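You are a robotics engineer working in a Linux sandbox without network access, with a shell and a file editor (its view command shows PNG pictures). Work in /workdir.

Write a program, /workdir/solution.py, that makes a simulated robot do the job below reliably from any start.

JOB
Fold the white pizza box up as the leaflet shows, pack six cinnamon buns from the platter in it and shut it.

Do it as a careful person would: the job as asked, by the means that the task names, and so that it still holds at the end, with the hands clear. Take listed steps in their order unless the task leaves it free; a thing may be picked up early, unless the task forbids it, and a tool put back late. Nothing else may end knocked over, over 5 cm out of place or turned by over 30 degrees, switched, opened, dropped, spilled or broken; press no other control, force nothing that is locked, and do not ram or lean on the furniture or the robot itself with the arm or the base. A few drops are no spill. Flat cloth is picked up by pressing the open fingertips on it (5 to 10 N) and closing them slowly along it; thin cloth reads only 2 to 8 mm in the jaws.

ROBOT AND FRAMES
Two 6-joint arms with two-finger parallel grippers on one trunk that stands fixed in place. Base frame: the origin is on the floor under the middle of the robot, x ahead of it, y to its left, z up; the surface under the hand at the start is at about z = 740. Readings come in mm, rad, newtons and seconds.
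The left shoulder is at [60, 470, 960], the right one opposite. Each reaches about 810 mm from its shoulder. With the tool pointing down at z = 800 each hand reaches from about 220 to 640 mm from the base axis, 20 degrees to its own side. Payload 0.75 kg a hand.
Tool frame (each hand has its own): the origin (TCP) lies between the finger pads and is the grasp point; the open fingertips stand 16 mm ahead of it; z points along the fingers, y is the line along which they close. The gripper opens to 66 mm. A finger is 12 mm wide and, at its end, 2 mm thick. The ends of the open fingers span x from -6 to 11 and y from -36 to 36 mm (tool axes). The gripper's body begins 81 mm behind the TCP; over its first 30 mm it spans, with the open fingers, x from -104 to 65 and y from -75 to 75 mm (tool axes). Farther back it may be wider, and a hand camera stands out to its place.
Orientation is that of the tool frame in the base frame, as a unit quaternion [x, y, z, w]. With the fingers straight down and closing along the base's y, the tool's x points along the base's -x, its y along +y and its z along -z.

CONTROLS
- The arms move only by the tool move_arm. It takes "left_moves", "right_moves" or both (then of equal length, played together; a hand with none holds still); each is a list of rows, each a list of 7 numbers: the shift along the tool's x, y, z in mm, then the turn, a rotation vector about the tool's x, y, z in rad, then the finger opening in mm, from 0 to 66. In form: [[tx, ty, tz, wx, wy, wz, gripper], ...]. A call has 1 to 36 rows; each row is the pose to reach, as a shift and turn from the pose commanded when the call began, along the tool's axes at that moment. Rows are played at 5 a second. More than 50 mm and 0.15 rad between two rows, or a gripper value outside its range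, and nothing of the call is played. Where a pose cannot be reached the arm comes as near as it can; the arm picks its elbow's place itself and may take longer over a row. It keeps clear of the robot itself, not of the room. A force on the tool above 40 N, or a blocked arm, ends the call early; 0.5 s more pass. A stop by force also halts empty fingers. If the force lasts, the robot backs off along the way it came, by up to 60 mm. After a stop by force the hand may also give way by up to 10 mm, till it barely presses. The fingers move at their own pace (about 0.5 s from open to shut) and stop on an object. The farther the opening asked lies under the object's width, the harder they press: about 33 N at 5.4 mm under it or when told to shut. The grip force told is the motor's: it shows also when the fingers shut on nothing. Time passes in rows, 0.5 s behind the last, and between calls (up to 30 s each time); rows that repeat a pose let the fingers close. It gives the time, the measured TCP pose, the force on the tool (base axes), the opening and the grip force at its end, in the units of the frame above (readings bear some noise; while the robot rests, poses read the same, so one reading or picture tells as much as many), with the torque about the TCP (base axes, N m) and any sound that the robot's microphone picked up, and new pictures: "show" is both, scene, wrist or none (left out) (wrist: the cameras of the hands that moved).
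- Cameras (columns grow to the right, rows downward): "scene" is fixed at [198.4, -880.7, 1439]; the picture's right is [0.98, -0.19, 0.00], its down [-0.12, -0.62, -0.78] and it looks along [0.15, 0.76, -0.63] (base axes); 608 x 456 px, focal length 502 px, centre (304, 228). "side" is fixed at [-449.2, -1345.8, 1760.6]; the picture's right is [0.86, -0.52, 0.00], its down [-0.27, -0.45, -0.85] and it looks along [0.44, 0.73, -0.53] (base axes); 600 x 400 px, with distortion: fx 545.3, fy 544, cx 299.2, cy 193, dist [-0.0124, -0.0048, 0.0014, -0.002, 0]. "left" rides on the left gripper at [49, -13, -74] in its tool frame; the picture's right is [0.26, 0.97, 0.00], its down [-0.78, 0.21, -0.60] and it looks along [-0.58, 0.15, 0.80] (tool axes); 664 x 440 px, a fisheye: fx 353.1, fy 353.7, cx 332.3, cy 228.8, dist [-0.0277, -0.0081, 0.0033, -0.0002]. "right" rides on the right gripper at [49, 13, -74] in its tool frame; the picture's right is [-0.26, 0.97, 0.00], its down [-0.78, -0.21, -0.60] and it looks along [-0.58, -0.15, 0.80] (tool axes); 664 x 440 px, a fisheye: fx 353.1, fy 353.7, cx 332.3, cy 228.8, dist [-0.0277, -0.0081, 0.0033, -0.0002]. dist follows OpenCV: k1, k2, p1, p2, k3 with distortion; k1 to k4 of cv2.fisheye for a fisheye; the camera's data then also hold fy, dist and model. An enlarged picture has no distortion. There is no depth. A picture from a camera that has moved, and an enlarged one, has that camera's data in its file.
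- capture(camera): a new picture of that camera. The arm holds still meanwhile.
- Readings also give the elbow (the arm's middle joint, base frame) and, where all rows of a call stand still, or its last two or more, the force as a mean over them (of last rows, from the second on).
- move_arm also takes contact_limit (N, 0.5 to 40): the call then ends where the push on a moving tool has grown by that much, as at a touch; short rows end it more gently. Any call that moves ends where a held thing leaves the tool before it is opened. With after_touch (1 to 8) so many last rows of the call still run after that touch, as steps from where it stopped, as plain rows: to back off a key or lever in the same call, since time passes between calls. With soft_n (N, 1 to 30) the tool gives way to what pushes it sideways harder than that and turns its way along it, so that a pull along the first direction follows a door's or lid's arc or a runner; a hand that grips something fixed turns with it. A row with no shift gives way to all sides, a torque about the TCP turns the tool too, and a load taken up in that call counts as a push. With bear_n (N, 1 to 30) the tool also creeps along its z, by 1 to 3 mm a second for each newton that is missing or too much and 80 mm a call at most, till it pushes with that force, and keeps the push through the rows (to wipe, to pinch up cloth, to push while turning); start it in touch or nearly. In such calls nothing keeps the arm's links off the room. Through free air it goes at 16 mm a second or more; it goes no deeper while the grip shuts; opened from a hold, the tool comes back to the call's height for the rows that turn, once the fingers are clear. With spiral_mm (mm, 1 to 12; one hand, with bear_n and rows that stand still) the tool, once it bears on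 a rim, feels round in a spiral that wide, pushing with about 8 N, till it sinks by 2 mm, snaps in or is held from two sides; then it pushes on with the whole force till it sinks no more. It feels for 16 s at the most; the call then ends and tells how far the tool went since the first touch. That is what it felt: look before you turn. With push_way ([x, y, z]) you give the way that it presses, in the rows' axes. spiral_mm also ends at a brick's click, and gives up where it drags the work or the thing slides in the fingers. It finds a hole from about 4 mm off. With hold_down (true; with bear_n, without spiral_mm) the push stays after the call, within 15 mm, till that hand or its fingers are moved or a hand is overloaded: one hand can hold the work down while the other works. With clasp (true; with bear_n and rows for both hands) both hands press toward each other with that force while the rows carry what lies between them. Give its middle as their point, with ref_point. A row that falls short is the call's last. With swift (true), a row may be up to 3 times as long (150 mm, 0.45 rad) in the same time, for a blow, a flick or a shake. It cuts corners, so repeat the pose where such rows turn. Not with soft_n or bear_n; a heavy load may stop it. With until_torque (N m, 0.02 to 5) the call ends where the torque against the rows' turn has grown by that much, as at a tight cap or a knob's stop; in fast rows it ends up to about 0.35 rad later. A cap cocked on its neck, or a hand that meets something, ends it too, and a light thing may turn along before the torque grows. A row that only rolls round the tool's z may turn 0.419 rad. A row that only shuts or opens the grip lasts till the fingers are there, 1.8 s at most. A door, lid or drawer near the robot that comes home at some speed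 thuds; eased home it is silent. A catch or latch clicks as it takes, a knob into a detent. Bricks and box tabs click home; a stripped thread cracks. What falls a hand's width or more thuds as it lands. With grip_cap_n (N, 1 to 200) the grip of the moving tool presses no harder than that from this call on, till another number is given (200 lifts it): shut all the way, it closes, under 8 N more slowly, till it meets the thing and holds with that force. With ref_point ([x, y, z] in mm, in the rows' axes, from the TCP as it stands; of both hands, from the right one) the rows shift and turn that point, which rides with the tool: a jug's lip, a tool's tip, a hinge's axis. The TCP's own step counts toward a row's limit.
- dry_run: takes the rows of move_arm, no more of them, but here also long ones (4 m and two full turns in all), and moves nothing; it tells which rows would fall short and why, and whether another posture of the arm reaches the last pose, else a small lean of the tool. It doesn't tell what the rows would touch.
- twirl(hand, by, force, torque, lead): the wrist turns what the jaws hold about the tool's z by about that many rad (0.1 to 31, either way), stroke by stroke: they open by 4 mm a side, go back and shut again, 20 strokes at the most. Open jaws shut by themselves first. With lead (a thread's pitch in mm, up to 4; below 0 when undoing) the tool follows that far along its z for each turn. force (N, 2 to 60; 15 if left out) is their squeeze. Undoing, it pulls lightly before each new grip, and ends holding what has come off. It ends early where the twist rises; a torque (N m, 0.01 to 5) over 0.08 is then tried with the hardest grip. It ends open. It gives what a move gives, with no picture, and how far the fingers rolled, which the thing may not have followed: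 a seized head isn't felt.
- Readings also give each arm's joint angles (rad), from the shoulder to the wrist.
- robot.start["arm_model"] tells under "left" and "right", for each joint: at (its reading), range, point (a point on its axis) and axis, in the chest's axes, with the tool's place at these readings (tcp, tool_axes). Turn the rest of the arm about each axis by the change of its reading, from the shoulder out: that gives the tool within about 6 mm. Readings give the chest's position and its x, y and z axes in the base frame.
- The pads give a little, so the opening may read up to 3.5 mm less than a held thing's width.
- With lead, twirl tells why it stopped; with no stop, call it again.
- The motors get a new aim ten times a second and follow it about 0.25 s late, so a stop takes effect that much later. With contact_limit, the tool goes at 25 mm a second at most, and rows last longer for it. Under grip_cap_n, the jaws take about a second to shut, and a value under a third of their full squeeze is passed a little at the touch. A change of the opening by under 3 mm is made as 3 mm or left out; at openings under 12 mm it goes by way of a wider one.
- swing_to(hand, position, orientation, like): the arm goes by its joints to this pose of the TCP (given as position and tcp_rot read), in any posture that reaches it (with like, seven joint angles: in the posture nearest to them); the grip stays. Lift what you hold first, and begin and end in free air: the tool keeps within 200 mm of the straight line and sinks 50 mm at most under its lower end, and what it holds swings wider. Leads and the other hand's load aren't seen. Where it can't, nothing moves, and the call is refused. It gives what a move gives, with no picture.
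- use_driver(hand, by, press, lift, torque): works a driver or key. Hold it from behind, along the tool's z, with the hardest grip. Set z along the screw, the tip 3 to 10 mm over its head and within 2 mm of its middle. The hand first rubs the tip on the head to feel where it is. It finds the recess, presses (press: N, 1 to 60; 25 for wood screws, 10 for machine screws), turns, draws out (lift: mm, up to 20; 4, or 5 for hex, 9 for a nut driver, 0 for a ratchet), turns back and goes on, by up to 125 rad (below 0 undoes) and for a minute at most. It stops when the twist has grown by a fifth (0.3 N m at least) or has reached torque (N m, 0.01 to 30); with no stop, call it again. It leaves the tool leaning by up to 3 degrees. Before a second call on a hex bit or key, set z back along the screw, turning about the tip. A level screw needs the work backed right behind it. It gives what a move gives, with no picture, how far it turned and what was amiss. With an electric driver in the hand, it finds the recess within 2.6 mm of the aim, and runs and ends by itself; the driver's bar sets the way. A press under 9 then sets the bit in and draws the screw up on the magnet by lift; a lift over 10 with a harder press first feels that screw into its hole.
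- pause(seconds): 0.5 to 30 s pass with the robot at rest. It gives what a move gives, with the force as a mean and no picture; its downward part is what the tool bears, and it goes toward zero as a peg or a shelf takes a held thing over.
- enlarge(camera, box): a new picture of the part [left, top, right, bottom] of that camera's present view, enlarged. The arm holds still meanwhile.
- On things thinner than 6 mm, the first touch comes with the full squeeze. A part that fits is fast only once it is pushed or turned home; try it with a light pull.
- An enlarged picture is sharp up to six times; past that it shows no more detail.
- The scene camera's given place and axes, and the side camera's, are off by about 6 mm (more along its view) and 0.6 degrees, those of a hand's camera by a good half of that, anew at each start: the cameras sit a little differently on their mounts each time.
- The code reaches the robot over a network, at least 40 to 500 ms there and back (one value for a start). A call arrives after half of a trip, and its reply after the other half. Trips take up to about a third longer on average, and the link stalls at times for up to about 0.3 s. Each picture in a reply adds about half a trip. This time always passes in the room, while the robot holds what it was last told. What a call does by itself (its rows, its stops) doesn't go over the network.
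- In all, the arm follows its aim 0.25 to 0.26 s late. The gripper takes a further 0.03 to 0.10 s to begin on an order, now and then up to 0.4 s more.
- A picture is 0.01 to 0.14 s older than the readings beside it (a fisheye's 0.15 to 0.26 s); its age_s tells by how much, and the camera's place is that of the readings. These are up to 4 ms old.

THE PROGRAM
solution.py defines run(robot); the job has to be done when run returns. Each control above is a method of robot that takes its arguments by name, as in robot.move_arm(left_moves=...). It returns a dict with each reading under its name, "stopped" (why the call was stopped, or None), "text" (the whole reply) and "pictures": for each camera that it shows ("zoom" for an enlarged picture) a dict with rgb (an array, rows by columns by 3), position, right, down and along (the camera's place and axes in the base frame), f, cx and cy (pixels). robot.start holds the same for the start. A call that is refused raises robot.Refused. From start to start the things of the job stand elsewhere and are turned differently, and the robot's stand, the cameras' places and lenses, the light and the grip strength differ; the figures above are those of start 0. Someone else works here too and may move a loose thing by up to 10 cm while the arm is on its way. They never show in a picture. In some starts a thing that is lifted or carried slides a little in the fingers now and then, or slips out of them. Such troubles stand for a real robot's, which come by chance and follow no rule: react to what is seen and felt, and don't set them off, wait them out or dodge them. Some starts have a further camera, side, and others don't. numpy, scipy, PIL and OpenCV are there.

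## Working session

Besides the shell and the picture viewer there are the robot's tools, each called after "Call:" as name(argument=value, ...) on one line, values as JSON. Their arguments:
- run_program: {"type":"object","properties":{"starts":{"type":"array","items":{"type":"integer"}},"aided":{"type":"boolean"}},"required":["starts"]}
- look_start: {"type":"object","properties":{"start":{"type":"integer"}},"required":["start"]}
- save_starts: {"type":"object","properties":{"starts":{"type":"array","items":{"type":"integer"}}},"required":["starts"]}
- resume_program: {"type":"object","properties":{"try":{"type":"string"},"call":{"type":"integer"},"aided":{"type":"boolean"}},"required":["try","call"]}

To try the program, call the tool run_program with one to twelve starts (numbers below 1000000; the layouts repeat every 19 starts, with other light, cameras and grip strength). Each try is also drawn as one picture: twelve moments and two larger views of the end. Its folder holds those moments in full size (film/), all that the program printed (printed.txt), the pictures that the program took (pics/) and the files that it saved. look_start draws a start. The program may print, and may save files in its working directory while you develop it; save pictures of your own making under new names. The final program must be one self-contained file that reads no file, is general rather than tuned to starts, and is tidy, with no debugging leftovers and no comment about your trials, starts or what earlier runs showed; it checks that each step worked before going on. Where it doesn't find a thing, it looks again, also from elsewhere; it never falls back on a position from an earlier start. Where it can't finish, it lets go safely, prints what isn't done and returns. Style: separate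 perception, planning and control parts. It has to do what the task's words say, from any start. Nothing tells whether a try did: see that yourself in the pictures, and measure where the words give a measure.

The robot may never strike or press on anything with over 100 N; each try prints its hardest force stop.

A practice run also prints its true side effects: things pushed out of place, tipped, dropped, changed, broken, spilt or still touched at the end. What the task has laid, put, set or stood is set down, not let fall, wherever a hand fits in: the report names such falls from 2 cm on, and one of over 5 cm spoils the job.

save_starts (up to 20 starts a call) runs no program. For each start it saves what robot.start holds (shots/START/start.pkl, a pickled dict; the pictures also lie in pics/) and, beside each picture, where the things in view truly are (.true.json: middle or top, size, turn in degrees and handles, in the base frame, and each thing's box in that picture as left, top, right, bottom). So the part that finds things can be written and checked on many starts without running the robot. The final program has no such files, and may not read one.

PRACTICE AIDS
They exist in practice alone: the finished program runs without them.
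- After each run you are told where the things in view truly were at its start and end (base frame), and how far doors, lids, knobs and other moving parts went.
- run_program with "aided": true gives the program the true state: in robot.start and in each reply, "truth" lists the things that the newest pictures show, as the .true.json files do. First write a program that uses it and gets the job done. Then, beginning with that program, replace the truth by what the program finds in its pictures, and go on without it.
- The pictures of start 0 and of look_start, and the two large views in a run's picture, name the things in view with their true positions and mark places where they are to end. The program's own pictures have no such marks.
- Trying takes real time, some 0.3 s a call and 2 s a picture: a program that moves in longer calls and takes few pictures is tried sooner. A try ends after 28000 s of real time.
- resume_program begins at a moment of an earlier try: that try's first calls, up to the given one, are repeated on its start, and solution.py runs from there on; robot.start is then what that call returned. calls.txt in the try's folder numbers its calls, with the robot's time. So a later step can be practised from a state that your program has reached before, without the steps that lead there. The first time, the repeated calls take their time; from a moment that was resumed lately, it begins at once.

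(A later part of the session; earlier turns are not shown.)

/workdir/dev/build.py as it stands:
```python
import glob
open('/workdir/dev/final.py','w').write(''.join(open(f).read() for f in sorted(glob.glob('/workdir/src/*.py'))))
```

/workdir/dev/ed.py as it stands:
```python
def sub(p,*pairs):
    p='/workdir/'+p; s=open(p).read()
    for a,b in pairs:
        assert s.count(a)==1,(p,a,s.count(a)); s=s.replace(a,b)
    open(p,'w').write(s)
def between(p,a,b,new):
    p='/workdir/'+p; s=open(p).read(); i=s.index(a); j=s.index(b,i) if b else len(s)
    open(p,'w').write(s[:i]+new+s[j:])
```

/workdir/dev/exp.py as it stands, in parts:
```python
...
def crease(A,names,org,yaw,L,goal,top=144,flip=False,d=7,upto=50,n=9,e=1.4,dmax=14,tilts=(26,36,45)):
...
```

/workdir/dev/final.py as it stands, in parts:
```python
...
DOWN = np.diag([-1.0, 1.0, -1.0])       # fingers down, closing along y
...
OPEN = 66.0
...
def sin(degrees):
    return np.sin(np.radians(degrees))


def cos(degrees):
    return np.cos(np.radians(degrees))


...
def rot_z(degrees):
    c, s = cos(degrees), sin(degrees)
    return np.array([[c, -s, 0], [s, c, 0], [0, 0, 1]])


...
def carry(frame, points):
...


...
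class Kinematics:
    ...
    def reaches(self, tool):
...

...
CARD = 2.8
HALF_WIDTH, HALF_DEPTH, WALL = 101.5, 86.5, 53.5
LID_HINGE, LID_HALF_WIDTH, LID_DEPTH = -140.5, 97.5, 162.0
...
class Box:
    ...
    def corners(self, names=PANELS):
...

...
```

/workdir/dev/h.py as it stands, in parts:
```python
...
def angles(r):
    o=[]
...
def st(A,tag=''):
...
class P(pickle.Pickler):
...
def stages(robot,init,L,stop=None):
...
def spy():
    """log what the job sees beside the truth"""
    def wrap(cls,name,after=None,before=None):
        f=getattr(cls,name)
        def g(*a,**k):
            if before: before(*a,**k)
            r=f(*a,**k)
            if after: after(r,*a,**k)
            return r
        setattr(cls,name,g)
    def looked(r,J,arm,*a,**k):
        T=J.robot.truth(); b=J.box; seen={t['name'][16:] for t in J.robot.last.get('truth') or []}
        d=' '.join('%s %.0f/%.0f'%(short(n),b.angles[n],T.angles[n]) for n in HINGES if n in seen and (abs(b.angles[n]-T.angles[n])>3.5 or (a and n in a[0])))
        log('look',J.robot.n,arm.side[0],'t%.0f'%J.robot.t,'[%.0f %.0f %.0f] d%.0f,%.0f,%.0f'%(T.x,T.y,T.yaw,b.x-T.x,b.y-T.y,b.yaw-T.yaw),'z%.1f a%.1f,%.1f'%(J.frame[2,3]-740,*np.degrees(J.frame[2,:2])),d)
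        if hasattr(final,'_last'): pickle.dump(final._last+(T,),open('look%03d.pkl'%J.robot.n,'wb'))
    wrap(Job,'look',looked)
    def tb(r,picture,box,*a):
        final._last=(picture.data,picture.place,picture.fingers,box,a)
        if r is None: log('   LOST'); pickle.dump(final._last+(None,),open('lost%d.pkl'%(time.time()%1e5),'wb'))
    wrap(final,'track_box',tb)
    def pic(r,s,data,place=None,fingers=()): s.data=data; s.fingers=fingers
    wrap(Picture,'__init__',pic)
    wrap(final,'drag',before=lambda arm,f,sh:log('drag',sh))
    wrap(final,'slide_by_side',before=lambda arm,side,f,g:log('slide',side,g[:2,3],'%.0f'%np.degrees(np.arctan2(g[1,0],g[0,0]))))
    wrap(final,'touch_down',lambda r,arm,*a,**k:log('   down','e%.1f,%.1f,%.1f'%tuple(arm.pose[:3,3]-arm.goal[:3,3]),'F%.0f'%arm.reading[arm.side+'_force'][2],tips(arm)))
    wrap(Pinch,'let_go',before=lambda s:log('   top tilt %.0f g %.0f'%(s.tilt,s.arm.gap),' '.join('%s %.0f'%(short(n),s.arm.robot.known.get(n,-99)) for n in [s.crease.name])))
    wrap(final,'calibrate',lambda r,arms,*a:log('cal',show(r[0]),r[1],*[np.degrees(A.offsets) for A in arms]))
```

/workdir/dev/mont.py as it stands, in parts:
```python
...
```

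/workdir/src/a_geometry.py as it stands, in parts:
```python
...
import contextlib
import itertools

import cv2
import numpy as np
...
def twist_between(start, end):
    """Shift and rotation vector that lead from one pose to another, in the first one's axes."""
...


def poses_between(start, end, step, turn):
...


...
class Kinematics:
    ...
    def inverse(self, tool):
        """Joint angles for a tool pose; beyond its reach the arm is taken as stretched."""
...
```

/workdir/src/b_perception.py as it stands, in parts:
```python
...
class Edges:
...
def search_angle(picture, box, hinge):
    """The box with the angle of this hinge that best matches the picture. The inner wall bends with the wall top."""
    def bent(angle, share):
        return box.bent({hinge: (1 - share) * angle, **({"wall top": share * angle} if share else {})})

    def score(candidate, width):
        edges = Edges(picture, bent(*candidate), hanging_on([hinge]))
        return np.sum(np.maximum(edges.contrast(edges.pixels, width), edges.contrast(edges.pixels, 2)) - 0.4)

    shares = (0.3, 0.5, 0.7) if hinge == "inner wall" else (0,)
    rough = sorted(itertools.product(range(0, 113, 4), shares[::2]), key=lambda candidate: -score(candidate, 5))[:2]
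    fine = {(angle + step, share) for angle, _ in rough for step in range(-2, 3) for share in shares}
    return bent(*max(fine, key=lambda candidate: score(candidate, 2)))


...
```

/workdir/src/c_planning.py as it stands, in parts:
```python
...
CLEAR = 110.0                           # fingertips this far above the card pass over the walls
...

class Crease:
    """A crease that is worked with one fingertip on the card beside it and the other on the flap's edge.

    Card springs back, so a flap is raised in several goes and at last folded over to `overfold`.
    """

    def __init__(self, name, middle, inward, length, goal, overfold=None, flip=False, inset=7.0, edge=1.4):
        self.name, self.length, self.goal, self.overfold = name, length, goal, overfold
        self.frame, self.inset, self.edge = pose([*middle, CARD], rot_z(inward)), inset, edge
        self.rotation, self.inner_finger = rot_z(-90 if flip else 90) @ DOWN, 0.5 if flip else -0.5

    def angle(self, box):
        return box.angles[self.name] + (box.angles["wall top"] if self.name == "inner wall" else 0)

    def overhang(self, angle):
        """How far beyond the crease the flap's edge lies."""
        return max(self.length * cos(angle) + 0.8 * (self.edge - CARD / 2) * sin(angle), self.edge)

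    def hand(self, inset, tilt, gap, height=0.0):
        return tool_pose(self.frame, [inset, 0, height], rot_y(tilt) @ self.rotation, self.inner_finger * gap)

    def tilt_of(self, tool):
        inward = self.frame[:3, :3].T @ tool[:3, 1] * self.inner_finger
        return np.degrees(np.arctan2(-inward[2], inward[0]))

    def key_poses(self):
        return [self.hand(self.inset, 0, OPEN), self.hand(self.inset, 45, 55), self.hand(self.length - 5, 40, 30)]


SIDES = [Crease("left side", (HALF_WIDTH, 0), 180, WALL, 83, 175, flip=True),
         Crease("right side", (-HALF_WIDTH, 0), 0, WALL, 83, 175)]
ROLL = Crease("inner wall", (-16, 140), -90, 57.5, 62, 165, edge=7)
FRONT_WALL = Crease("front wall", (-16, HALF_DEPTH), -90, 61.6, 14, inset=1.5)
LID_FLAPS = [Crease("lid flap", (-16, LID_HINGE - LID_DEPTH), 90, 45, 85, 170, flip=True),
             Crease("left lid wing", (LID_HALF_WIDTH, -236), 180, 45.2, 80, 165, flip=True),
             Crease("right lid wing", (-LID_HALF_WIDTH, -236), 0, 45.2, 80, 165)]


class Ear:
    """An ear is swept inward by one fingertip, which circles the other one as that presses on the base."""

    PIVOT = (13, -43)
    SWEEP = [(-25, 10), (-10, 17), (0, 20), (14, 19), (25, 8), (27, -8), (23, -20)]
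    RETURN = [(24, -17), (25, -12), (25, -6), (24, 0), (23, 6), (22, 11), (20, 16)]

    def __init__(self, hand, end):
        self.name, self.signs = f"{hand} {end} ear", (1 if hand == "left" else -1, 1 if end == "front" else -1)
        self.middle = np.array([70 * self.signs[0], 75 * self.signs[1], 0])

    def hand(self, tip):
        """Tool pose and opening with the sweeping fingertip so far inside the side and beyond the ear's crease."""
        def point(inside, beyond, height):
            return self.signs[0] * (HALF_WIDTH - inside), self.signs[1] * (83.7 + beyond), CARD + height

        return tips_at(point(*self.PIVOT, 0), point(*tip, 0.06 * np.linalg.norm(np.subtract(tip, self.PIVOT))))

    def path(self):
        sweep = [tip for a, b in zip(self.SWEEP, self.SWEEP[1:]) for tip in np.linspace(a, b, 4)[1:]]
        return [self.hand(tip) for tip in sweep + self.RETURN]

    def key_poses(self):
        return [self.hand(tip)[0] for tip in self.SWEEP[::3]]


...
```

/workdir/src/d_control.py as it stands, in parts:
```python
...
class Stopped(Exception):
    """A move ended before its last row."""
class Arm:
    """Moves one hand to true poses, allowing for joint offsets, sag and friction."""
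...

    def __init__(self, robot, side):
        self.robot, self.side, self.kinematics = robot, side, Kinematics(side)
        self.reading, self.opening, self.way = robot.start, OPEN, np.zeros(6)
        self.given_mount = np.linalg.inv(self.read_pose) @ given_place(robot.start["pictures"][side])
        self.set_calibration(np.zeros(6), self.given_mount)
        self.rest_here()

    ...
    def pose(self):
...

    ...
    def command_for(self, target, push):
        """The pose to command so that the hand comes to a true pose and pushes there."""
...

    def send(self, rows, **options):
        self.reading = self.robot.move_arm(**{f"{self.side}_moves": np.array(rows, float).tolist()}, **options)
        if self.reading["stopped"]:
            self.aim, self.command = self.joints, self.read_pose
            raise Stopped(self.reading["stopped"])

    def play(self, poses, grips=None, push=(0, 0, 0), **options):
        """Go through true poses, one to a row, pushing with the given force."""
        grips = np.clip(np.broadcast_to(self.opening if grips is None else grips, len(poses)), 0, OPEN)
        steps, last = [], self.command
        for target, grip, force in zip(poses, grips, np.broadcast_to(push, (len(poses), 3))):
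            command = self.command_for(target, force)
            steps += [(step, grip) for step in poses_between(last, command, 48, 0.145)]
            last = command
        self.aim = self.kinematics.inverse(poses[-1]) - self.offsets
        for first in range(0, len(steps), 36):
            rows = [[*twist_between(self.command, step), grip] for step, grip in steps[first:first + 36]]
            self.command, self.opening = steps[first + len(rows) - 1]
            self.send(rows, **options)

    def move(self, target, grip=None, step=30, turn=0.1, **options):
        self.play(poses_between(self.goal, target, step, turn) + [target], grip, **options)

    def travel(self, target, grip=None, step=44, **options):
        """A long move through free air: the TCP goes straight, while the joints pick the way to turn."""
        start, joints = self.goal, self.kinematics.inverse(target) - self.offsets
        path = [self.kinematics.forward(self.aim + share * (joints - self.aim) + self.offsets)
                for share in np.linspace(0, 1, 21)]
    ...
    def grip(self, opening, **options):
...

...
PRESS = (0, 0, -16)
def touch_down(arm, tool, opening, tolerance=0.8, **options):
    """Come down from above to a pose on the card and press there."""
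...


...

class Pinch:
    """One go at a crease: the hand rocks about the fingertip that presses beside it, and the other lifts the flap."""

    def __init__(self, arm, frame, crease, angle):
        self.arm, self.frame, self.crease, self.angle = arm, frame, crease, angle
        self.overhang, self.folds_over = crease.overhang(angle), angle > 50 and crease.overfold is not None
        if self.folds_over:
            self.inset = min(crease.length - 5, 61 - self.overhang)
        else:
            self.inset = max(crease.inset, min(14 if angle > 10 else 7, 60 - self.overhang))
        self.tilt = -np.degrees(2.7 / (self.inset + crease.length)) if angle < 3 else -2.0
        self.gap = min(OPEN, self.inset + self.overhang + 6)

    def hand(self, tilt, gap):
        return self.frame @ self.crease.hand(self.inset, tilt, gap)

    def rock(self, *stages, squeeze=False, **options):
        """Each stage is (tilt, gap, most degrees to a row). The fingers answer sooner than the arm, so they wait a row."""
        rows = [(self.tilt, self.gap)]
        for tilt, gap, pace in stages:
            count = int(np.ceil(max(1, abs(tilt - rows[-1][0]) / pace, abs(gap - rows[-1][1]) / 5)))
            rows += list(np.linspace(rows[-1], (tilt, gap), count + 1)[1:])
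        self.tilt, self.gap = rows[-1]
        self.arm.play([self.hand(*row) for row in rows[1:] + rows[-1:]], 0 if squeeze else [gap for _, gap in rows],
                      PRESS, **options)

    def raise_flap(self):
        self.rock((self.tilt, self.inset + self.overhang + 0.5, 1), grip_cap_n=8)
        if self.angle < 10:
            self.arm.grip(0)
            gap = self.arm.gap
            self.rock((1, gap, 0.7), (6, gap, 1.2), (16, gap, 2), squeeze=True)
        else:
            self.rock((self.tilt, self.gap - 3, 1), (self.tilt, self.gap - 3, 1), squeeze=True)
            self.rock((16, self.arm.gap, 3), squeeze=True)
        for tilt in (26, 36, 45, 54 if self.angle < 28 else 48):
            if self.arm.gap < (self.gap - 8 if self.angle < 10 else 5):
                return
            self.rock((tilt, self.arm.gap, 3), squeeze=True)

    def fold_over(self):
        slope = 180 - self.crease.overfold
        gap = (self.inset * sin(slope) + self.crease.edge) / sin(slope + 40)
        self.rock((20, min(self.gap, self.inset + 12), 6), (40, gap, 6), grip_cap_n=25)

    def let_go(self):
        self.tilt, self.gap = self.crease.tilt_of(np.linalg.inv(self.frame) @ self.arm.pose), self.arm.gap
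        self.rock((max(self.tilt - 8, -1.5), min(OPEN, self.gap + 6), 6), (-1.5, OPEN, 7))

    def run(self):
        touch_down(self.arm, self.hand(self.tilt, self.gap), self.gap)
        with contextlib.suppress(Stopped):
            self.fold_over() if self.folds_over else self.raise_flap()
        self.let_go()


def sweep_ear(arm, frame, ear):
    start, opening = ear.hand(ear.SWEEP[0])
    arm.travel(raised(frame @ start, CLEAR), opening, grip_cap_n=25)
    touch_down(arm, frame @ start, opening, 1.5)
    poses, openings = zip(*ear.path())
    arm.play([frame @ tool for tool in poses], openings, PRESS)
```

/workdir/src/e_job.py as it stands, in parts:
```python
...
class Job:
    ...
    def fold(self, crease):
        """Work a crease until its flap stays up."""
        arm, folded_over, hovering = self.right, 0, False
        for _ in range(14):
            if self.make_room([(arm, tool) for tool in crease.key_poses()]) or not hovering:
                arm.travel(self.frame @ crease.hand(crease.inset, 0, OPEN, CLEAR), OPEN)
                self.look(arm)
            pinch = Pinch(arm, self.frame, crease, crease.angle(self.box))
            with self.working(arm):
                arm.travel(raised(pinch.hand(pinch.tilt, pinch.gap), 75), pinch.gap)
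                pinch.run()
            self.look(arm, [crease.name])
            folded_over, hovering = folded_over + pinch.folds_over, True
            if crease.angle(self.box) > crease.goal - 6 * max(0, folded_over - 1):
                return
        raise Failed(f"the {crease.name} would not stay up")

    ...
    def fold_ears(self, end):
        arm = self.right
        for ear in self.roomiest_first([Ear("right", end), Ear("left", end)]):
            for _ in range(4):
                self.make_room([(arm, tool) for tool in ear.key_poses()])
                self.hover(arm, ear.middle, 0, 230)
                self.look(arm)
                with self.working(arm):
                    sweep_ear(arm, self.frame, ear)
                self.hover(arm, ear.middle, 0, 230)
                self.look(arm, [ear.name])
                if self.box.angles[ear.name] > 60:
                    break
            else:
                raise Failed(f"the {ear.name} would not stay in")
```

```bash
cd /workdir
python3 - <<'E'
import sys; sys.path.insert(0,'/workdir/dev')
from ed import *
between('src/c_planning.py','class Crease:','    def hand(self, inset','''class Crease:
    """A crease that is worked with one fingertip on the card beside it and the other on the flap's edge.

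    Card springs back, so a flap is raised in several goes and at last folded over to `overfold`
    and, if `pressed`, pressed down there.
    """

    def __init__(self, name, middle, inward, length, goal, overfold=None, pressed=False, flip=False, panels=()):
        self.name, self.length, self.goal, self.overfold, self.pressed = name, length, goal, overfold, pressed
        self.frame, self.panels = pose([*middle, CARD], rot_z(inward)), [name, *panels]
        self.rotation, self.inner_finger = rot_z(-90 if flip else 90) @ DOWN, 0.5 if flip else -0.5

    def angle(self, box):
        return box.angles[self.name] + (box.angles["wall top"] if self.name == "inner wall" else 0)

    def overhang(self, box):
        """How far beyond the crease the flap reaches."""
        return -carry(np.linalg.inv(box.frame @ self.frame), box.corners(self.panels))[:, 0].min()

''')
between('src/c_planning.py','    def key_poses(self):\n        return [self.hand(self.inset','class Ear','''    def key_poses(self):
        return [self.hand(7, 0, OPEN), self.hand(7, 54, 55), self.hand(self.length - 5, 40, 30)]


SIDES = [Crease("left side", (HALF_WIDTH, 0), 180, WALL, 82, 148, pressed=True, flip=True),
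         Crease("right side", (-HALF_WIDTH, 0), 0, WALL, 82, 148, pressed=True)]
ROLL = Crease("inner wall", (-16, 140), -90, 57.5, 84, 166, panels=["wall top"])
FRONT_WALL = Crease("front wall", (-16, HALF_DEPTH), -90, 58, 13, panels=["wall top", "inner wall"])
LID_FLAPS = [Crease("lid flap", (-16, LID_HINGE - LID_DEPTH), 90, 45, 85, 165, flip=True),
             Crease("left lid wing", (LID_HALF_WIDTH, -236), 180, 45.2, 75, 160, flip=True),
             Crease("right lid wing", (-LID_HALF_WIDTH, -236), 0, 45.2, 75, 160)]


''')
between('src/d_control.py','class Pinch:','def sweep_ear','''class Pinch:
    """One go at a crease: the hand rocks about the fingertip that presses beside it, and the other lifts the flap."""

    def __init__(self, arm, frame, crease, box):
        self.arm, self.frame, self.crease = arm, frame, crease
        self.angle, self.overhang = crease.angle(box), crease.overhang(box)
        self.folds_over = self.angle > 50 and crease.overfold is not None
        if self.folds_over:
            self.inset = min(crease.length - 5, 61 - self.overhang)
        else:
            self.inset = min(14 if self.angle > 10 else 7, 62 - self.overhang)
        self.tilt = -np.degrees(2.7 / (self.inset + crease.length)) if self.angle < 3 else -2.0
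        self.gap = min(OPEN, self.inset + self.overhang + 6)

    def hand(self, tilt, gap):
        return self.frame @ self.crease.hand(self.inset, tilt, gap)

    def rock(self, *stages, squeeze=None, **options):
        """Each stage is (tilt, gap, most degrees to a row). The fingers answer sooner than the arm, so they wait a row."""
        rows = [(self.tilt, self.gap)]
        for tilt, gap, pace in stages:
            count = int(np.ceil(max(1, abs(tilt - rows[-1][0]) / pace, abs(gap - rows[-1][1]) / 5)))
            rows += list(np.linspace(rows[-1], (tilt, gap), count + 1)[1:])
        self.tilt, self.gap = rows[-1]
        grips = [gap for _, gap in rows] if squeeze is None else squeeze
        self.arm.play([self.hand(*row) for row in rows[1:] + rows[-1:]], grips, PRESS, **options)

    def raise_flap(self):
        span = self.inset + self.overhang
        squeeze = span - 24 if self.angle < 10 else 0
        self.rock((self.tilt, span + 0.5, 1), grip_cap_n=8)
        if self.angle < 10:
            self.arm.grip(squeeze)
            gap = self.arm.gap
            if gap > squeeze + 6:
                self.rock((1, gap, 0.7), (6, gap, 1.2), (16, gap, 2), squeeze=squeeze)
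        else:
            self.rock((self.tilt, span - 2.5, 1), (self.tilt, span - 2.5, 1), squeeze=squeeze)
            self.rock((16, self.arm.gap, 3), squeeze=squeeze)
        for tilt in (28, 41, 54 if self.angle < 28 else 48):
            if self.arm.gap < (max(self.gap - 8, squeeze + 4) if squeeze else 5):
                return
            self.rock((tilt, self.arm.gap, 3), squeeze=squeeze)

    def fold_over(self):
        slope, tilt = 180 - self.crease.overfold, 42
        gap = (self.inset * sin(slope) + CARD / 2) / sin(slope + tilt)
        self.rock((20, min(self.gap, self.inset + 12), 6), (tilt, gap, 6), grip_cap_n=25)
        if self.crease.pressed and self.inset > 38:
            lift = np.array([2, 5, 8, 8, 8, 4, 0])
            self.arm.play([self.frame @ self.crease.hand(self.inset - k * cos(tilt), tilt, gap - k, k * 0.3) for k in lift],
                          gap - lift, np.outer(1 + lift / 11, PRESS))

    def let_go(self):
        self.tilt, self.gap = self.crease.tilt_of(np.linalg.inv(self.frame) @ self.arm.pose), self.arm.gap
        self.rock((max(self.tilt - 8, -1.5), min(OPEN, self.gap + 6), 6), (-1.5, OPEN, 7))

    def run(self):
        touch_down(self.arm, self.hand(self.tilt, self.gap), self.gap)
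        with contextlib.suppress(Stopped):
            self.fold_over() if self.folds_over else self.raise_flap()
        self.let_go()


''')
sub('src/e_job.py',('crease.hand(crease.inset, 0, OPEN, CLEAR)','crease.hand(7, 0, OPEN, CLEAR)'),('crease, crease.angle(self.box))','crease, self.box)'),('crease.goal - 6 * max','crease.goal - 3 * max'))
E
python3 dev/build.py; grep -n "held thing" -r runs/03[4-9]*/log.txt | cut -c1-140
```

```text
runs/034_start12/log.txt:19:  . 112 r t207 F-2,-2,2 g 23.6 2.7 stopped in row 12 (right hand): the held thing left the tool; the commanded p
runs/034_start12/log.txt:39:  . 193 r t357 F-1,0,2 g 21.0 1.5 stopped in row 11 (right hand): the held thing left the tool; the commanded po
runs/035_start12/log.txt:28:  . 303 r t563 F-3,-2,3 g 15.2 2.9 stopped in row 14 (right hand): the held thing left the tool; the commanded p
runs/035_start12/log.txt:66:  . 366 l t676 F-3,9,4 g 36.4 20.7 stopped in row 1 (left hand): the held thing left the tool; the commanded pos
runs/035_start12/log.txt:73:final.Stopped: stopped in row 1 (left hand): the held thing left the tool; the commanded pose is now the measure
runs/036_start12/log.txt:18:  . 384 l t695 F-3,11,1 g 42.4 21.1 stopped in row 1 (left hand): the held thing left the tool; the commanded po
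runs/036_start12/log.txt:25:final.Stopped: stopped in row 1 (left hand): the held thing left the tool; the commanded pose is now the measure
runs/038_start12/log.txt:3:  . 206 r t379 F0,0,4 g 22.8 1.8 stopped in row 12 (right hand): the held thing left the tool; the commanded pose
runs/038_start12/log.txt:9:  . 220 r t400 F1,-0,2 g 25.2 1.9 stopped in row 12 (right hand): the held thing left the tool; the commanded pos
```

```bash
cd /workdir && python3 - <<'E'
import sys; sys.path.insert(0,'/workdir/dev')
from ed import *
between('src/d_control.py','    def send(self, rows','    def move(self','''    def send(self, rows, **options):
        """Play rows and tell how many are done. Card that slides from between the fingers is no reason to stop."""
        self.reading = self.robot.move_arm(**{f"{self.side}_moves": np.array(rows, float).tolist()}, **options)
        why = self.reading["stopped"]
        if not why:
            return len(rows)
        self.aim, self.command = self.joints, self.read_pose
        if self.carrying or "left the tool" not in why:
            raise Stopped(why)
        row = re.search(r"row (\\d+)", why)
        return max(1, int(row[1]) - 1 if row else len(rows) - 1)

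    def play(self, poses, grips=None, push=(0, 0, 0), **options):
        """Go through true poses, one to a row, pushing with the given force."""
        grips = np.clip(np.broadcast_to(self.opening if grips is None else grips, len(poses)), 0, OPEN)
        steps = [(self.command_for(target, force), grip)
                 for target, grip, force in zip(poses, grips, np.broadcast_to(push, (len(poses), 3)))]
        while steps:
            starts = [self.command] + [command for command, _ in steps]
            steps = [(step, grip) for start, (command, grip) in zip(starts, steps)
                     for step in poses_between(start, command, 48, 0.145)]
            rows = [[*twist_between(self.command, step), grip] for step, grip in steps[:36]]
            self.command, self.opening = steps[len(rows) - 1]
            steps = steps[self.send(rows, **options):]
        self.aim = self.kinematics.inverse(poses[-1]) - self.offsets

''')
sub('src/d_control.py',("    def __init__(self, robot, side):","    carrying = False\n\n    def __init__(self, robot, side):"))
sub('src/a_geometry.py',("import itertools\n","import itertools\nimport re\n"))
sub('dev/h.py',("    wrap(final,'calibrate'","""    pl=Arm.play
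    def play(s,poses,grips=None,push=(0,0,0),**k):
        pl(s,poses,grips,push,**k)
        if np.shape(push)==(7,3): st(s,'   pressed')
    Arm.play=play
    wrap(final,'calibrate'"""))
E
python3 dev/build.py
cat > solution.py <<'E'
import sys; sys.path.insert(0,'/workdir/dev')
from x import *
spy()
def run(robot): stages(robot,Job,[('survey',Job.survey),('sides',Job.fold_sides),('zero',zero),('sides2',Job.fold_sides),('ears',lambda J:J.fold_ears('front')),('roll',lambda J:J.fold(ROLL)),('square',square),('fw',lambda J:J.fold(FRONT_WALL)),('hold',hold),('raising',raising),('rolling',rolling),('release',release)],'sides2')
E
sed -i 's/for _ in range(14):/for _ in range(9):/' src/e_job.py; python3 dev/build.py
```

```text
(no output)
```

Call:
resume_program(try="034_start12", call=197, aided=true)

```text
start 12: the program ran to its end; ended at 452 s after 51 calls; force stops 0; side effects: none; picture: runs/040_start12/film.png
truly, at the start (base frame, mm): white pizza box middle [437.0, -230.0, 741.0], turned -178.0 degrees; cinnamon bun middle [392.0, 38.0, 762.0], turned 165.0 degrees; white pizza box inside top [437.0, -231.0, 743.0], turned -178.0 degrees; cinnamon bun middle [561.0, 63.0, 762.0], turned 73.0 degrees; cinnamon bun middle [477.0, 50.0, 762.0], turned -61.0 degrees; cinnamon bun middle [548.0, 146.0, 762.0], turned 6.0 degrees; cinnamon bun middle [380.0, 121.0, 762.0], turned 98.0 degrees; cinnamon bun middle [464.0, 133.0, 762.0], turned -128.0 degrees; white pizza box right front ear middle [305.0, -122.0, 741.0], turned to -0.0 degrees (shut 90.0, open 0.0); white pizza box right side middle [309.0, -234.0, 741.0], turned to 0.0 degrees (shut 90.0, open 0.0); white pizza box front wall middle [433.0, -116.0, 741.0], turned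 to -0.0 degrees (shut 90.0, open 0.0); white pizza box wall top middle [432.0, -86.0, 741.0], turned to -0.0 degrees (shut 90.0, open 0.0); white pizza box inner wall middle [431.0, -57.0, 741.0], turned to -0.0 degrees (shut 90.0, open 0.0); white pizza box right back ear middle [314.0, -347.0, 741.0], turned to 0.0 degrees (shut 90.0, open 0.0); white pizza box back wall middle [441.0, -343.0, 741.0], turned to -0.0 degrees (shut 90.0, open 0.0); platter middle [470.0, 92.0, 745.0], turned -82.0 degrees
truly, at the end (base frame, mm): white pizza box middle [411.0, -242.0, 742.0], turned -178.0 degrees; cinnamon bun middle [392.0, 38.0, 762.0], turned 165.0 degrees; white pizza box inside top [411.0, -244.0, 743.0], turned -178.0 degrees; cinnamon bun middle [561.0, 63.0, 762.0], turned 73.0 degrees; cinnamon bun middle [477.0, 50.0, 762.0], turned -61.0 degrees; cinnamon bun middle [548.0, 146.0, 762.0], turned 6.0 degrees; cinnamon bun middle [380.0, 121.0, 762.0], turned 98.0 degrees; cinnamon bun middle [464.0, 133.0, 762.0], turned -128.0 degrees; white pizza box right side middle [306.0, -246.0, 768.0], turned to 81.7 degrees (shut 90.0, open 0.0); white pizza box right front ear middle [301.0, -133.0, 768.0], turned to -3.1 degrees (shut 90.0, open 0.0); white pizza box right back ear middle [308.0, -358.0, 768.0], turned to -3.1 degrees (shut 90.0, open 0.0); white pizza box front wall middle [408.0, -129.0, 742.0], turned to 0.0 degrees (shut 90.0, open 0.0); white pizza box back wall middle [415.0, -356.0, 742.0], turned to -0.0 degrees (shut 90.0, open 0.0); white pizza box wall top middle [407.0, -99.0, 742.0], turned to -0.0 degrees (shut 90.0, open 0.0); white pizza box left side middle [516.0, -239.0, 768.0], turned to 81.8 degrees (shut 90.0, open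 0.0); white pizza box inner wall middle [406.0, -70.0, 742.0], turned to -0.0 degrees (shut 90.0, open 0.0)
truly, parts that move: white pizza box right front ear turns from 90 (shut) to 0 (open) degrees: -0 at the start, -9.6 to -0 on the way, -3.1 at the end; white pizza box right side turns from 90 (shut) to 0 (open) degrees: 0 at the start, 0 to 139.2 on the way, 81.7 at the end; white pizza box front wall turns from 90 (shut) to 0 (open) degrees: -0 at the start, -0 to 0.1 on the way, 0 at the end; white pizza box wall top turns from 90 (shut) to 0 (open) degrees: -0 at the start, -0 to -0 on the way, -0 at the end; white pizza box inner wall turns from 90 (shut) to 0 (open) degrees: -0 at the start, -0 to -0 on the way, -0 at the end; white pizza box right back ear turns from 90 (shut) to 0 (open) degrees: 0 at the start, -9.8 to 0 on the way, -3.1 at the end; white pizza box back wall turns from 90 (shut) to 0 (open) degrees: -0 at the start, -0 to -0 on the way, -0 at the end; white pizza box left side turns from 90 (shut) to 0 (open) degrees: 77.9 at the start, 77.9 to 138 on the way, 81.8 at the end
```

```bash
cd /workdir && dev/L 40
```

```text
runs/040_start12
== zero
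CKPT zero call 198 t366 real 1 [419 -236 742 2 t0] ls 78 rs 72
== sides2
look 200 r t368 [419 -236 2] d1,-3,-1 z0.6 a0.0,0.0 
   down e-0.6,-0.6,0.4 F18 h1.4,3.9
  . 207 r t381 F-2,-1,1 g 27.2 2.4 stopped in row 12 (right hand): the held thing left the tool; the commanded pose is now the measured  [418 -237 741
   pressed r t384 e4,-2,3 F9,3,6 g 27.8 0.0 [413 -238 741 2 t0] ls 134 rs 71
   top tilt 42 g 28 ls 134
look 212 r t389 [408 -239 2] d1,-3,-1 z1.4 a0.0,0.0 ls 81/82
   down e1.5,-0.2,-0.1 F14 h2.0,4.0
  . 219 r t402 F-1,0,2 g 26.8 2.4 stopped in row 12 (right hand): the held thing left the tool; the commanded pose is now the measured  [406 -240 741 
   pressed r t405 e5,-3,2 F9,6,5 g 27.6 0.0 [402 -242 741 2 t0] ls 133 rs 71
   top tilt 42 g 28 ls 133
look 224 r t410 [397 -243 3] d1,-3,-1 z0.5 a0.0,0.0 ls 82/82
look 226 r t413 [397 -243 3] d1,-1,-1 z-0.1 a-0.0,0.1 
   down e1.8,1.2,0.9 F17 h3.8,1.3
   pressed r t427 e-7,-0,1 F-13,-4,21 g 23.0 0.0 [396 -243 741 3 t0] ls 82 rbe -6 rfe -6 rs 136
   top tilt 42 g 23 rs 136
look 237 r t432 [400 -243 3] d2,-2,-1 z0.3 a-0.0,0.2 rs 78/78
   down e0.1,-0.3,0.3 F18 h3.5,1.0
  . 242 r t442 F-1,0,2 g 26.8 1.7 stopped in row 12 (right hand): the held thing left the tool; the commanded pose is now the measured  [400 -243 741 
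   pressed r t445 e-4,-1,1 F-12,-5,14 g 27.2 0.0 [404 -243 741 2 t0] ls 82 rbe -8 rfe -8 rs 137
   top tilt 42 g 27 rs 137
look 247 r t450 [411 -242 2] d2,-2,-1 z-0.0 a-0.0,0.2 rs 81/82
CKPT sides2 call 248 t452 real 97 [411 -242 742 2 t0] ls 82 rbe -3 rfe -3 rs 82
```

```bash
cd /workdir && sed -i "s/,'sides2')$/)/" solution.py && cat solution.py | tail -1 | rev | cut -c1-60 | rev
```

```text
bash: rev: command not found
bash: rev: command not found
```

Call:
resume_program(try="040_start12", call=248, aided=true)

```text
start 12: the program ran to its end; ended at 774 s after 185 calls; force stops 1, the hardest at 40 N; side effects: buns box is still touched; buns box front is still touched; buns box inner is still touched; picture: runs/041_start12/film.png
truly, at the start (base frame, mm): white pizza box middle [437.0, -230.0, 741.0], turned -178.0 degrees; cinnamon bun middle [392.0, 38.0, 762.0], turned 165.0 degrees; white pizza box inside top [437.0, -231.0, 743.0], turned -178.0 degrees; cinnamon bun middle [561.0, 63.0, 762.0], turned 73.0 degrees; cinnamon bun middle [477.0, 50.0, 762.0], turned -61.0 degrees; cinnamon bun middle [548.0, 146.0, 762.0], turned 6.0 degrees; cinnamon bun middle [380.0, 121.0, 762.0], turned 98.0 degrees; cinnamon bun middle [464.0, 133.0, 762.0], turned -128.0 degrees; white pizza box right front ear middle [305.0, -122.0, 741.0], turned to -0.0 degrees (shut 90.0, open 0.0); white pizza box right side middle [309.0, -234.0, 741.0], turned to 0.0 degrees (shut 90.0, open 0.0); white pizza box front wall middle [433.0, -116.0, 741.0], turned to -0.0 degrees (shut 90.0, open 0.0); white pizza box wall top middle [432.0, -86.0, 741.0], turned to -0.0 degrees (shut 90.0, open 0.0); white pizza box inner wall middle [431.0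, -57.0, 741.0], turned to -0.0 degrees (shut 90.0, open 0.0); white pizza box right back ear middle [314.0, -347.0, 741.0], turned to 0.0 degrees (shut 90.0, open 0.0); white pizza box back wall middle [441.0, -343.0, 741.0], turned to -0.0 degrees (shut 90.0, open 0.0); platter middle [470.0, 92.0, 745.0], turned -82.0 degrees
truly, at the end (base frame, mm): white pizza box middle [306.0, -177.0, 741.0], turned -179.0 degrees; cinnamon bun middle [392.0, 38.0, 762.0], turned 165.0 degrees; white pizza box inside top [306.0, -179.0, 743.0], turned -179.0 degrees; cinnamon bun middle [561.0, 63.0, 762.0], turned 73.0 degrees; cinnamon bun middle [477.0, 50.0, 762.0], turned -61.0 degrees; cinnamon bun middle [548.0, 146.0, 762.0], turned 6.0 degrees; cinnamon bun middle [380.0, 121.0, 762.0], turned 98.0 degrees; cinnamon bun middle [464.0, 133.0, 762.0], turned -128.0 degrees; white pizza box wall top middle [305.0, -94.0, 798.0], turned to 11.2 degrees (shut 90.0, open 0.0); white pizza box inner wall middle [306.0, -121.0, 799.0], turned to 81.2 degrees (shut 90.0, open 0.0); white pizza box front wall middle [305.0, -92.0, 768.0], turned to 92.9 degrees (shut 90.0, open 0.0); white pizza box right front ear middle [227.0, -103.0, 773.0], turned to 106.6 degrees (shut 90.0, open 0.0); white pizza box back wall middle [308.0, -290.0, 741.0], turned to 0.0 degrees (shut 90.0, open 0.0); white pizza box right side middle [200.0, -178.0, 768.0], turned to 79.7 degrees (shut 90.0, open 0.0); white pizza box left front ear middle [384.0, -102.0, 773.0], turned to 108.9 degrees (shut 90.0, open 0.0); white pizza box right back ear middle [200.0, -291.0, 767.0], turned to -3.1 degrees (shut 90.0, open 0.0)
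truly, parts that move: white pizza box right front ear turns from 90 (shut) to 0 (open) degrees: -0 at the start, -9.6 to 110.1 on the way, 106.6 at the end; white pizza box right side turns from 90 (shut) to 0 (open) degrees: 0 at the start, 0 to 139.2 on the way, 79.7 at the end; white pizza box front wall turns from 90 (shut) to 0 (open) degrees: -0 at the start, -0.1 to 94.5 on the way, 92.9 at the end; white pizza box wall top turns from 90 (shut) to 0 (open) degrees: -0 at the start, -0 to 27.8 on the way, 11.2 at the end; white pizza box inner wall turns from 90 (shut) to 0 (open) degrees: -0 at the start, -0.1 to 146.3 on the way, 81.2 at the end; white pizza box right back ear turns from 90 (shut) to 0 (open) degrees: 0 at the start, -9.8 to 0 on the way, -3.1 at the end; white pizza box back wall turns from 90 (shut) to 0 (open) degrees: -0 at the start, -0 to -0 on the way, 0 at the end; white pizza box left side turns from 90 (shut) to 0 (open) degrees: 77.9 at the start, 35.1 to 138 on the way, 77.9 at the end
```

```bash
cd /workdir && dev/L 90 | grep -v '   down'; python3 dev/mont.py zoom 3
```

```text
runs/041_start12
== ears
look 251 r t457 [411 -242 2] d1,-3,-1 z0.7 a0.0,0.1 
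look 262 r t477 [412 -243 2] d5,-2,-1 z0.8 a-0.0,0.0 ls 75/70 lfe 65/66
look 265 r t481 [412 -243 2] d2,-3,-1 z0.3 a-0.0,0.1 
look 274 r t498 [411 -245 2] d2,-3,-0 z0.3 a-0.0,0.1 rfe 68/68
CKPT ears call 275 t500 real 51 [411 -245 742 2 t0] lfe 65 ls 70 rbe -3 rfe 68 rs 77
== roll
look 277 r t502 [411 -245 2] d1,-3,-0 z0.6 a0.0,-0.0 
   top tilt 54 g 53 iw 33
look 292 r t533 [410 -249 2] d1,-2,-0 z0.2 a0.0,0.0 iw 8/11
   top tilt 54 g 46 iw 60
look 307 r t558 [409 -254 3] d1,-3,-1 z0.5 a0.0,-0.0 wt 18/10 iw 19/28
   top tilt 41 g 3 iw 98
look 320 r t581 [406 -269 3] d1,-2,-1 z0.3 a0.0,0.0 wt 18/9 iw 43/52
   top tilt 42 g 11 iw 136
look 330 r t599 [405 -277 3] d1,-3,-0 z-0.0 a0.0,-0.0 wt 55/12 iw 24/70
   top tilt 42 g 14 iw 146
look 340 r t618 [402 -283 3] d2,-3,-0 z0.3 a0.0,0.0 wt 26/19 iw 60/134 ls 59/51
CKPT roll call 341 t621 real 154 [402 -283 742 3 t0] iw 134 lfe 67 ls 51 rfe 78 rs 75 wt 19
== square
look 344 r t626 [402 -283 3] d2,-2,-0 z-0.3 a-0.0,-0.0 iw 36/134
look 352 r t640 [416 -279 2] d1,-3,-1 z-0.2 a-0.0,-0.0 rfe 0/68
look 360 r t656 [413 -280 1] d1,-2,-0 z-0.1 a0.0,-0.0 rs 82/82 rfe 0/68 ls 61/62
CKPT square call 361 t659 real 38 [413 -280 742 1 t0] lfe 63 ls 62 rbe -3 rfe 68 rs 82
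== fw
look 363 r t662 [413 -280 1] d1,-3,-0 z-0.2 a0.0,-0.0 wt 44/12 iw 46/80 rfe 0/68
   top tilt 54 g 58 fw 56
look 378 r t694 [413 -280 1] d1,-3,-0 z0.0 a-0.0,0.0 fw 16/23 wt 46/12 iw 55/81 rfe 0/68
CKPT fw call 379 t696 real 47 [413 -280 742 1 t0] fw 23 iw 81 lfe 66 ls 62 rfe 68 rs 73 wt 12
== hold
slide left side [ 306. -180.] 0
   LOST
look 391 r t718 [304 -179 1] d-6,-0,-0 z-0.1 a0.0,-0.0 iw 51/80 rfe 0/68 ls 67/78 lfe 71/65
margin 13.075209965375961
hold r t726 e1,4,2 F-2,-5,28 g 9.0 0.1 [306 -176 741 1 t0] fw 19 lfe 65 ls 78 rbe -3 rfe 68 rs 73
look 396 l t729 [306 -176 1] d1,-0,-1 z0.5 a-0.0,-0.0 wt 43/12 iw 53/80 rfe 37/68
CKPT hold call 397 t731 real 42 [306 -176 741 1 t0] fw 19 iw 80 ls 78 rbe -3 rfe 68 rs 73 wt 12
== raising
down l t739 e-0,0,1 F3,-2,-5 g 66.0 0.1 [306 -176 741 1 t0] fw 19 iw 80 lfe 65 rbe -3 rfe 68 rs 73 wt 12
raise (92,48) (144,8) l t740 e-1,2,-1 F-5,10,3 g 66.0 0.1 [306 -176 741 1 t0] fw 19 iw 80 lfe 65 rbe -3 rfe 68 rs 73 wt 12
raise (83,49) (136,9) l t741 e0,2,-1 F-6,10,4 g 66.0 0.0 [306 -176 741 1 t0] fw 19 iw 80 lfe 65 rbe -3 rfe 68 rs 73 wt 12
raise (81,65) (129,20) l t742 e-1,0,-1 F6,-11,-7 g 66.0 0.1 [306 -176 741 1 t0] fw 28 iw 80 lfe 65 rbe -3 rfe 68 rs 73 wt 12
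raise (80,82) (121,30) l t744 e-0,0,-1 F0,-0,-8 g 66.0 0.1 [306 -176 741 1 t0] fw 40 iw 80 lfe 68 rbe -3 rfe 68 rs 73 wt 12
raise (75,90) (113,36) l t748 e2,2,-2 F1,1,-7 g 66.0 0.1 [306 -176 741 1 t0] fw 54 iw 80 lfe 73 rbe -3 rfe 74 rs 71 wt 12
raise (64,97) (101,43) l t749 e2,2,0 F-7,15,4 g 66.0 0.1 [306 -176 741 1 t0] fw 71 iw 75 lfe 84 rbe -3 rfe 82 rs 71 wt 11
raise (50,96) (88,42) l t752 e1,0,-1 F0,5,4 g 66.0 0.0 [306 -176 741 1 t0] fw 88 iw 66 lfe 103 rbe -3 rfe 100 rs 72 wt 10
   zoom [306 -176 741 1 t0] fw 88 iw 66 lfe 103 rbe -3 rfe 100 rs 72 wt 10
CKPT raising call 416 t754 real 33 [306 -176 741 1 t0] fw 88 iw 66 lfe 103 rbe -3 rfe 100 rs 72 wt 10
== rolling
roll (50,85) (87,42) l t758 e-3,-1,-0 F7,-9,-9 g 57.2 1.5 [306 -176 741 1 t0] fw 90 iw 65 lfe 103 rbe -3 rfe 100 rs 72 wt 9
roll (50,75) (87,42) l t761 e1,-1,1 F-7,14,5 g 49.4 1.1 [306 -176 741 1 t0] fw 90 iw 64 lfe 100 rbe -3 rfe 97 rs 73 wt 8
roll (48,69) (85,44) l t764 e2,-3,4 F2,-2,9 g 45.0 2.0 [306 -176 741 1 t0] fw 94 iw 66 lfe 108 rbe -3 rfe 104 rs 75 wt 10
roll (47,65) (84,47) l t768 e3,-4,10 F-2,7,24 g 40.8 2.3 [306 -176 741 1 t0] fw 94 iw 68 lfe 112 rbe -3 rfe 109 rs 77 wt 14
   zoom [306 -176 741 1 t0] fw 94 iw 69 lfe 112 rbe -3 rfe 109 rs 77 wt 14
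roll (48,62) (83,49) l t772 e3,-5,16 F-1,4,31 g 37.8 6.8 [306 -176 741 1 t0] fw 94 iw 76 lfe 113 rbe -3 rfe 110 rs 79 wt 14
  . 432 l t773 F5,-14,1 g 46.4 0.1 stopped in row 1 (left hand): the force on the tool passed its limit at 40 N (the readings are from   [306 -176 741
    ~~^^^^^^^^^^^^^^^^^^^^^^^^
  File "/workdir/dev/final.py", line 1011, in play
    steps = steps[self.send(rows, **options):]
                  ~~~~~~~~~^^^^^^^^^^^^^^^^^
  File "/workdir/dev/final.py", line 996, in send
    raise Stopped(why)
final.Stopped: stopped in row 1 (left hand): the force on the tool passed its limit at 40 N (the readings are from after the stop); the commanded pose

   zoom [306 -177 741 1 t0] fw 93 iw 81 lfe 109 rbe -3 rfe 107 rs 80 wt 11
['470_zoom', '483_zoom', '488_zoom']
```

```bash
cd /workdir
python3 - <<'E'
import sys; sys.path.insert(0,'/workdir/dev')
from ed import *
sub('src/c_planning.py',
('''    PIVOT = (13, -43)
    SWEEP = [(-25, 10), (-10, 17), (0, 20), (14, 19), (25, 8), (27, -8), (23, -20)]
    RETURN = [(24, -17), (25, -12), (25, -6), (24, 0), (23, 6), (22, 11), (20, 16)]
''','''    PIVOT = (15, -43)
    SWEEP = [(-23, 10), (-10, 17), (0, 20), (14, 19), (25, 8), (30, -8), (33, -22), (32, -34)]
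    RETURN = [(32, -34), (33, -28), (33, -21), (32, -14), (31, -7), (30, 0), (28, 7), (26, 14)]
'''),
('self.SWEEP[::3]]','self.SWEEP[::2] + self.SWEEP[-1:]]'),
('''ROLL = Crease("inner wall", (-16, 140), -90, 57.5, 84, 166, panels=["wall top"])''','''ROLL = Crease("inner wall", (-16, 147), -90, 50.5, 84, 160, insets=(2, 2))'''),
('''FRONT_WALL = Crease("front wall", (-16, HALF_DEPTH), -90, 58, 13, panels=["wall top", "inner wall"])''','''FRONT_WALL = Crease("front wall", (-16, HALF_DEPTH), -90, 61, 13, panels=["wall top", "inner wall"], tilt=45)'''),
('''pressed=False, flip=False, panels=()):''','''pressed=False, flip=False, panels=(),
                 insets=(7, 14), tilt=54):'''),
('''        self.frame, self.panels = pose([*middle, CARD], rot_z(inward)), [name, *panels]''','''        self.frame, self.panels = pose([*middle, CARD], rot_z(inward)), [name, *panels]
        self.insets, self.tilt = insets, tilt'''),
('self.hand(7, 54, 55)','self.hand(7, self.tilt, 55)'))
sub('src/d_control.py',('min(14 if self.angle > 10 else 7, 62','min(crease.insets[int(self.angle > 10)], 62'),
('54 if self.angle < 28 else 48):','min(self.crease.tilt, 54 if self.angle < 28 else 48)):'))
sub('src/b_perception.py',('shares = (0.3, 0.5, 0.7)','shares = (0.1, 0.3, 0.5)'))
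sub('src/e_job.py',('self.box.angles[ear.name] > 60','self.box.angles[ear.name] > 72'))
E
python3 dev/build.py; python3 dev/v.py 041 352 360
```

```text
352 1.0s  d1,-3,-1 z-0.2 wt 47/12 iw 47/80 rfe 0/68 n139 0.96
360 0.6s  d1,-2,-0 z-0.1 wt 47/12 iw 47/80 rfe 0/68 n128 0.95
```

View /tmp/m.png

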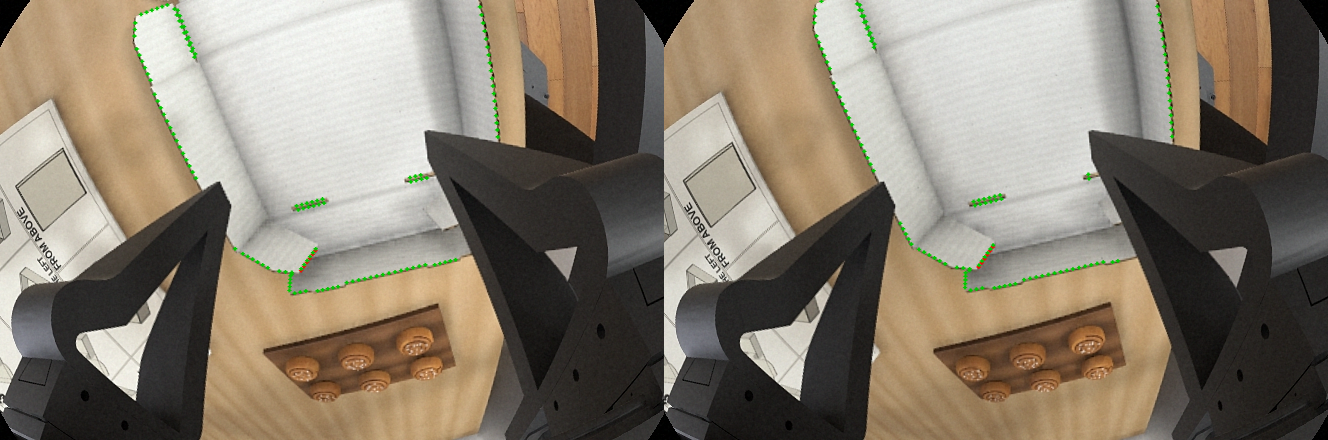

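```bash
cd /workdir && python3 - <<'E'
import sys; sys.path.insert(0,'/workdir/dev')
from ed import *
sub('src/b_perception.py',('''    return bent(*max(fine, key=lambda candidate: score(candidate, 2)))
''','''    best = max(fine, key=lambda candidate: score(candidate, 2))
    return bent(*best) if score(best, 2) > 3 else box
'''))
E
python3 dev/build.py; python3 dev/v.py 041 352
cat > solution.py <<'E'
import sys; sys.path.insert(0,'/workdir/dev')
from x import *
spy()
def run(robot): stages(robot,Job,[('survey',Job.survey),('sides2',Job.fold_sides),('ears',lambda J:J.fold_ears('front')),('roll',lambda J:J.fold(ROLL)),('fw',lambda J:J.fold(FRONT_WALL)),('square',square),('hold',hold),('raising',raising),('rolling',rolling),('release',release)])
E
```

```text
352 1.0s  d1,-3,-1 z-0.2 wt 47/12 iw 47/80 rfe 77/68 n151 0.88
```

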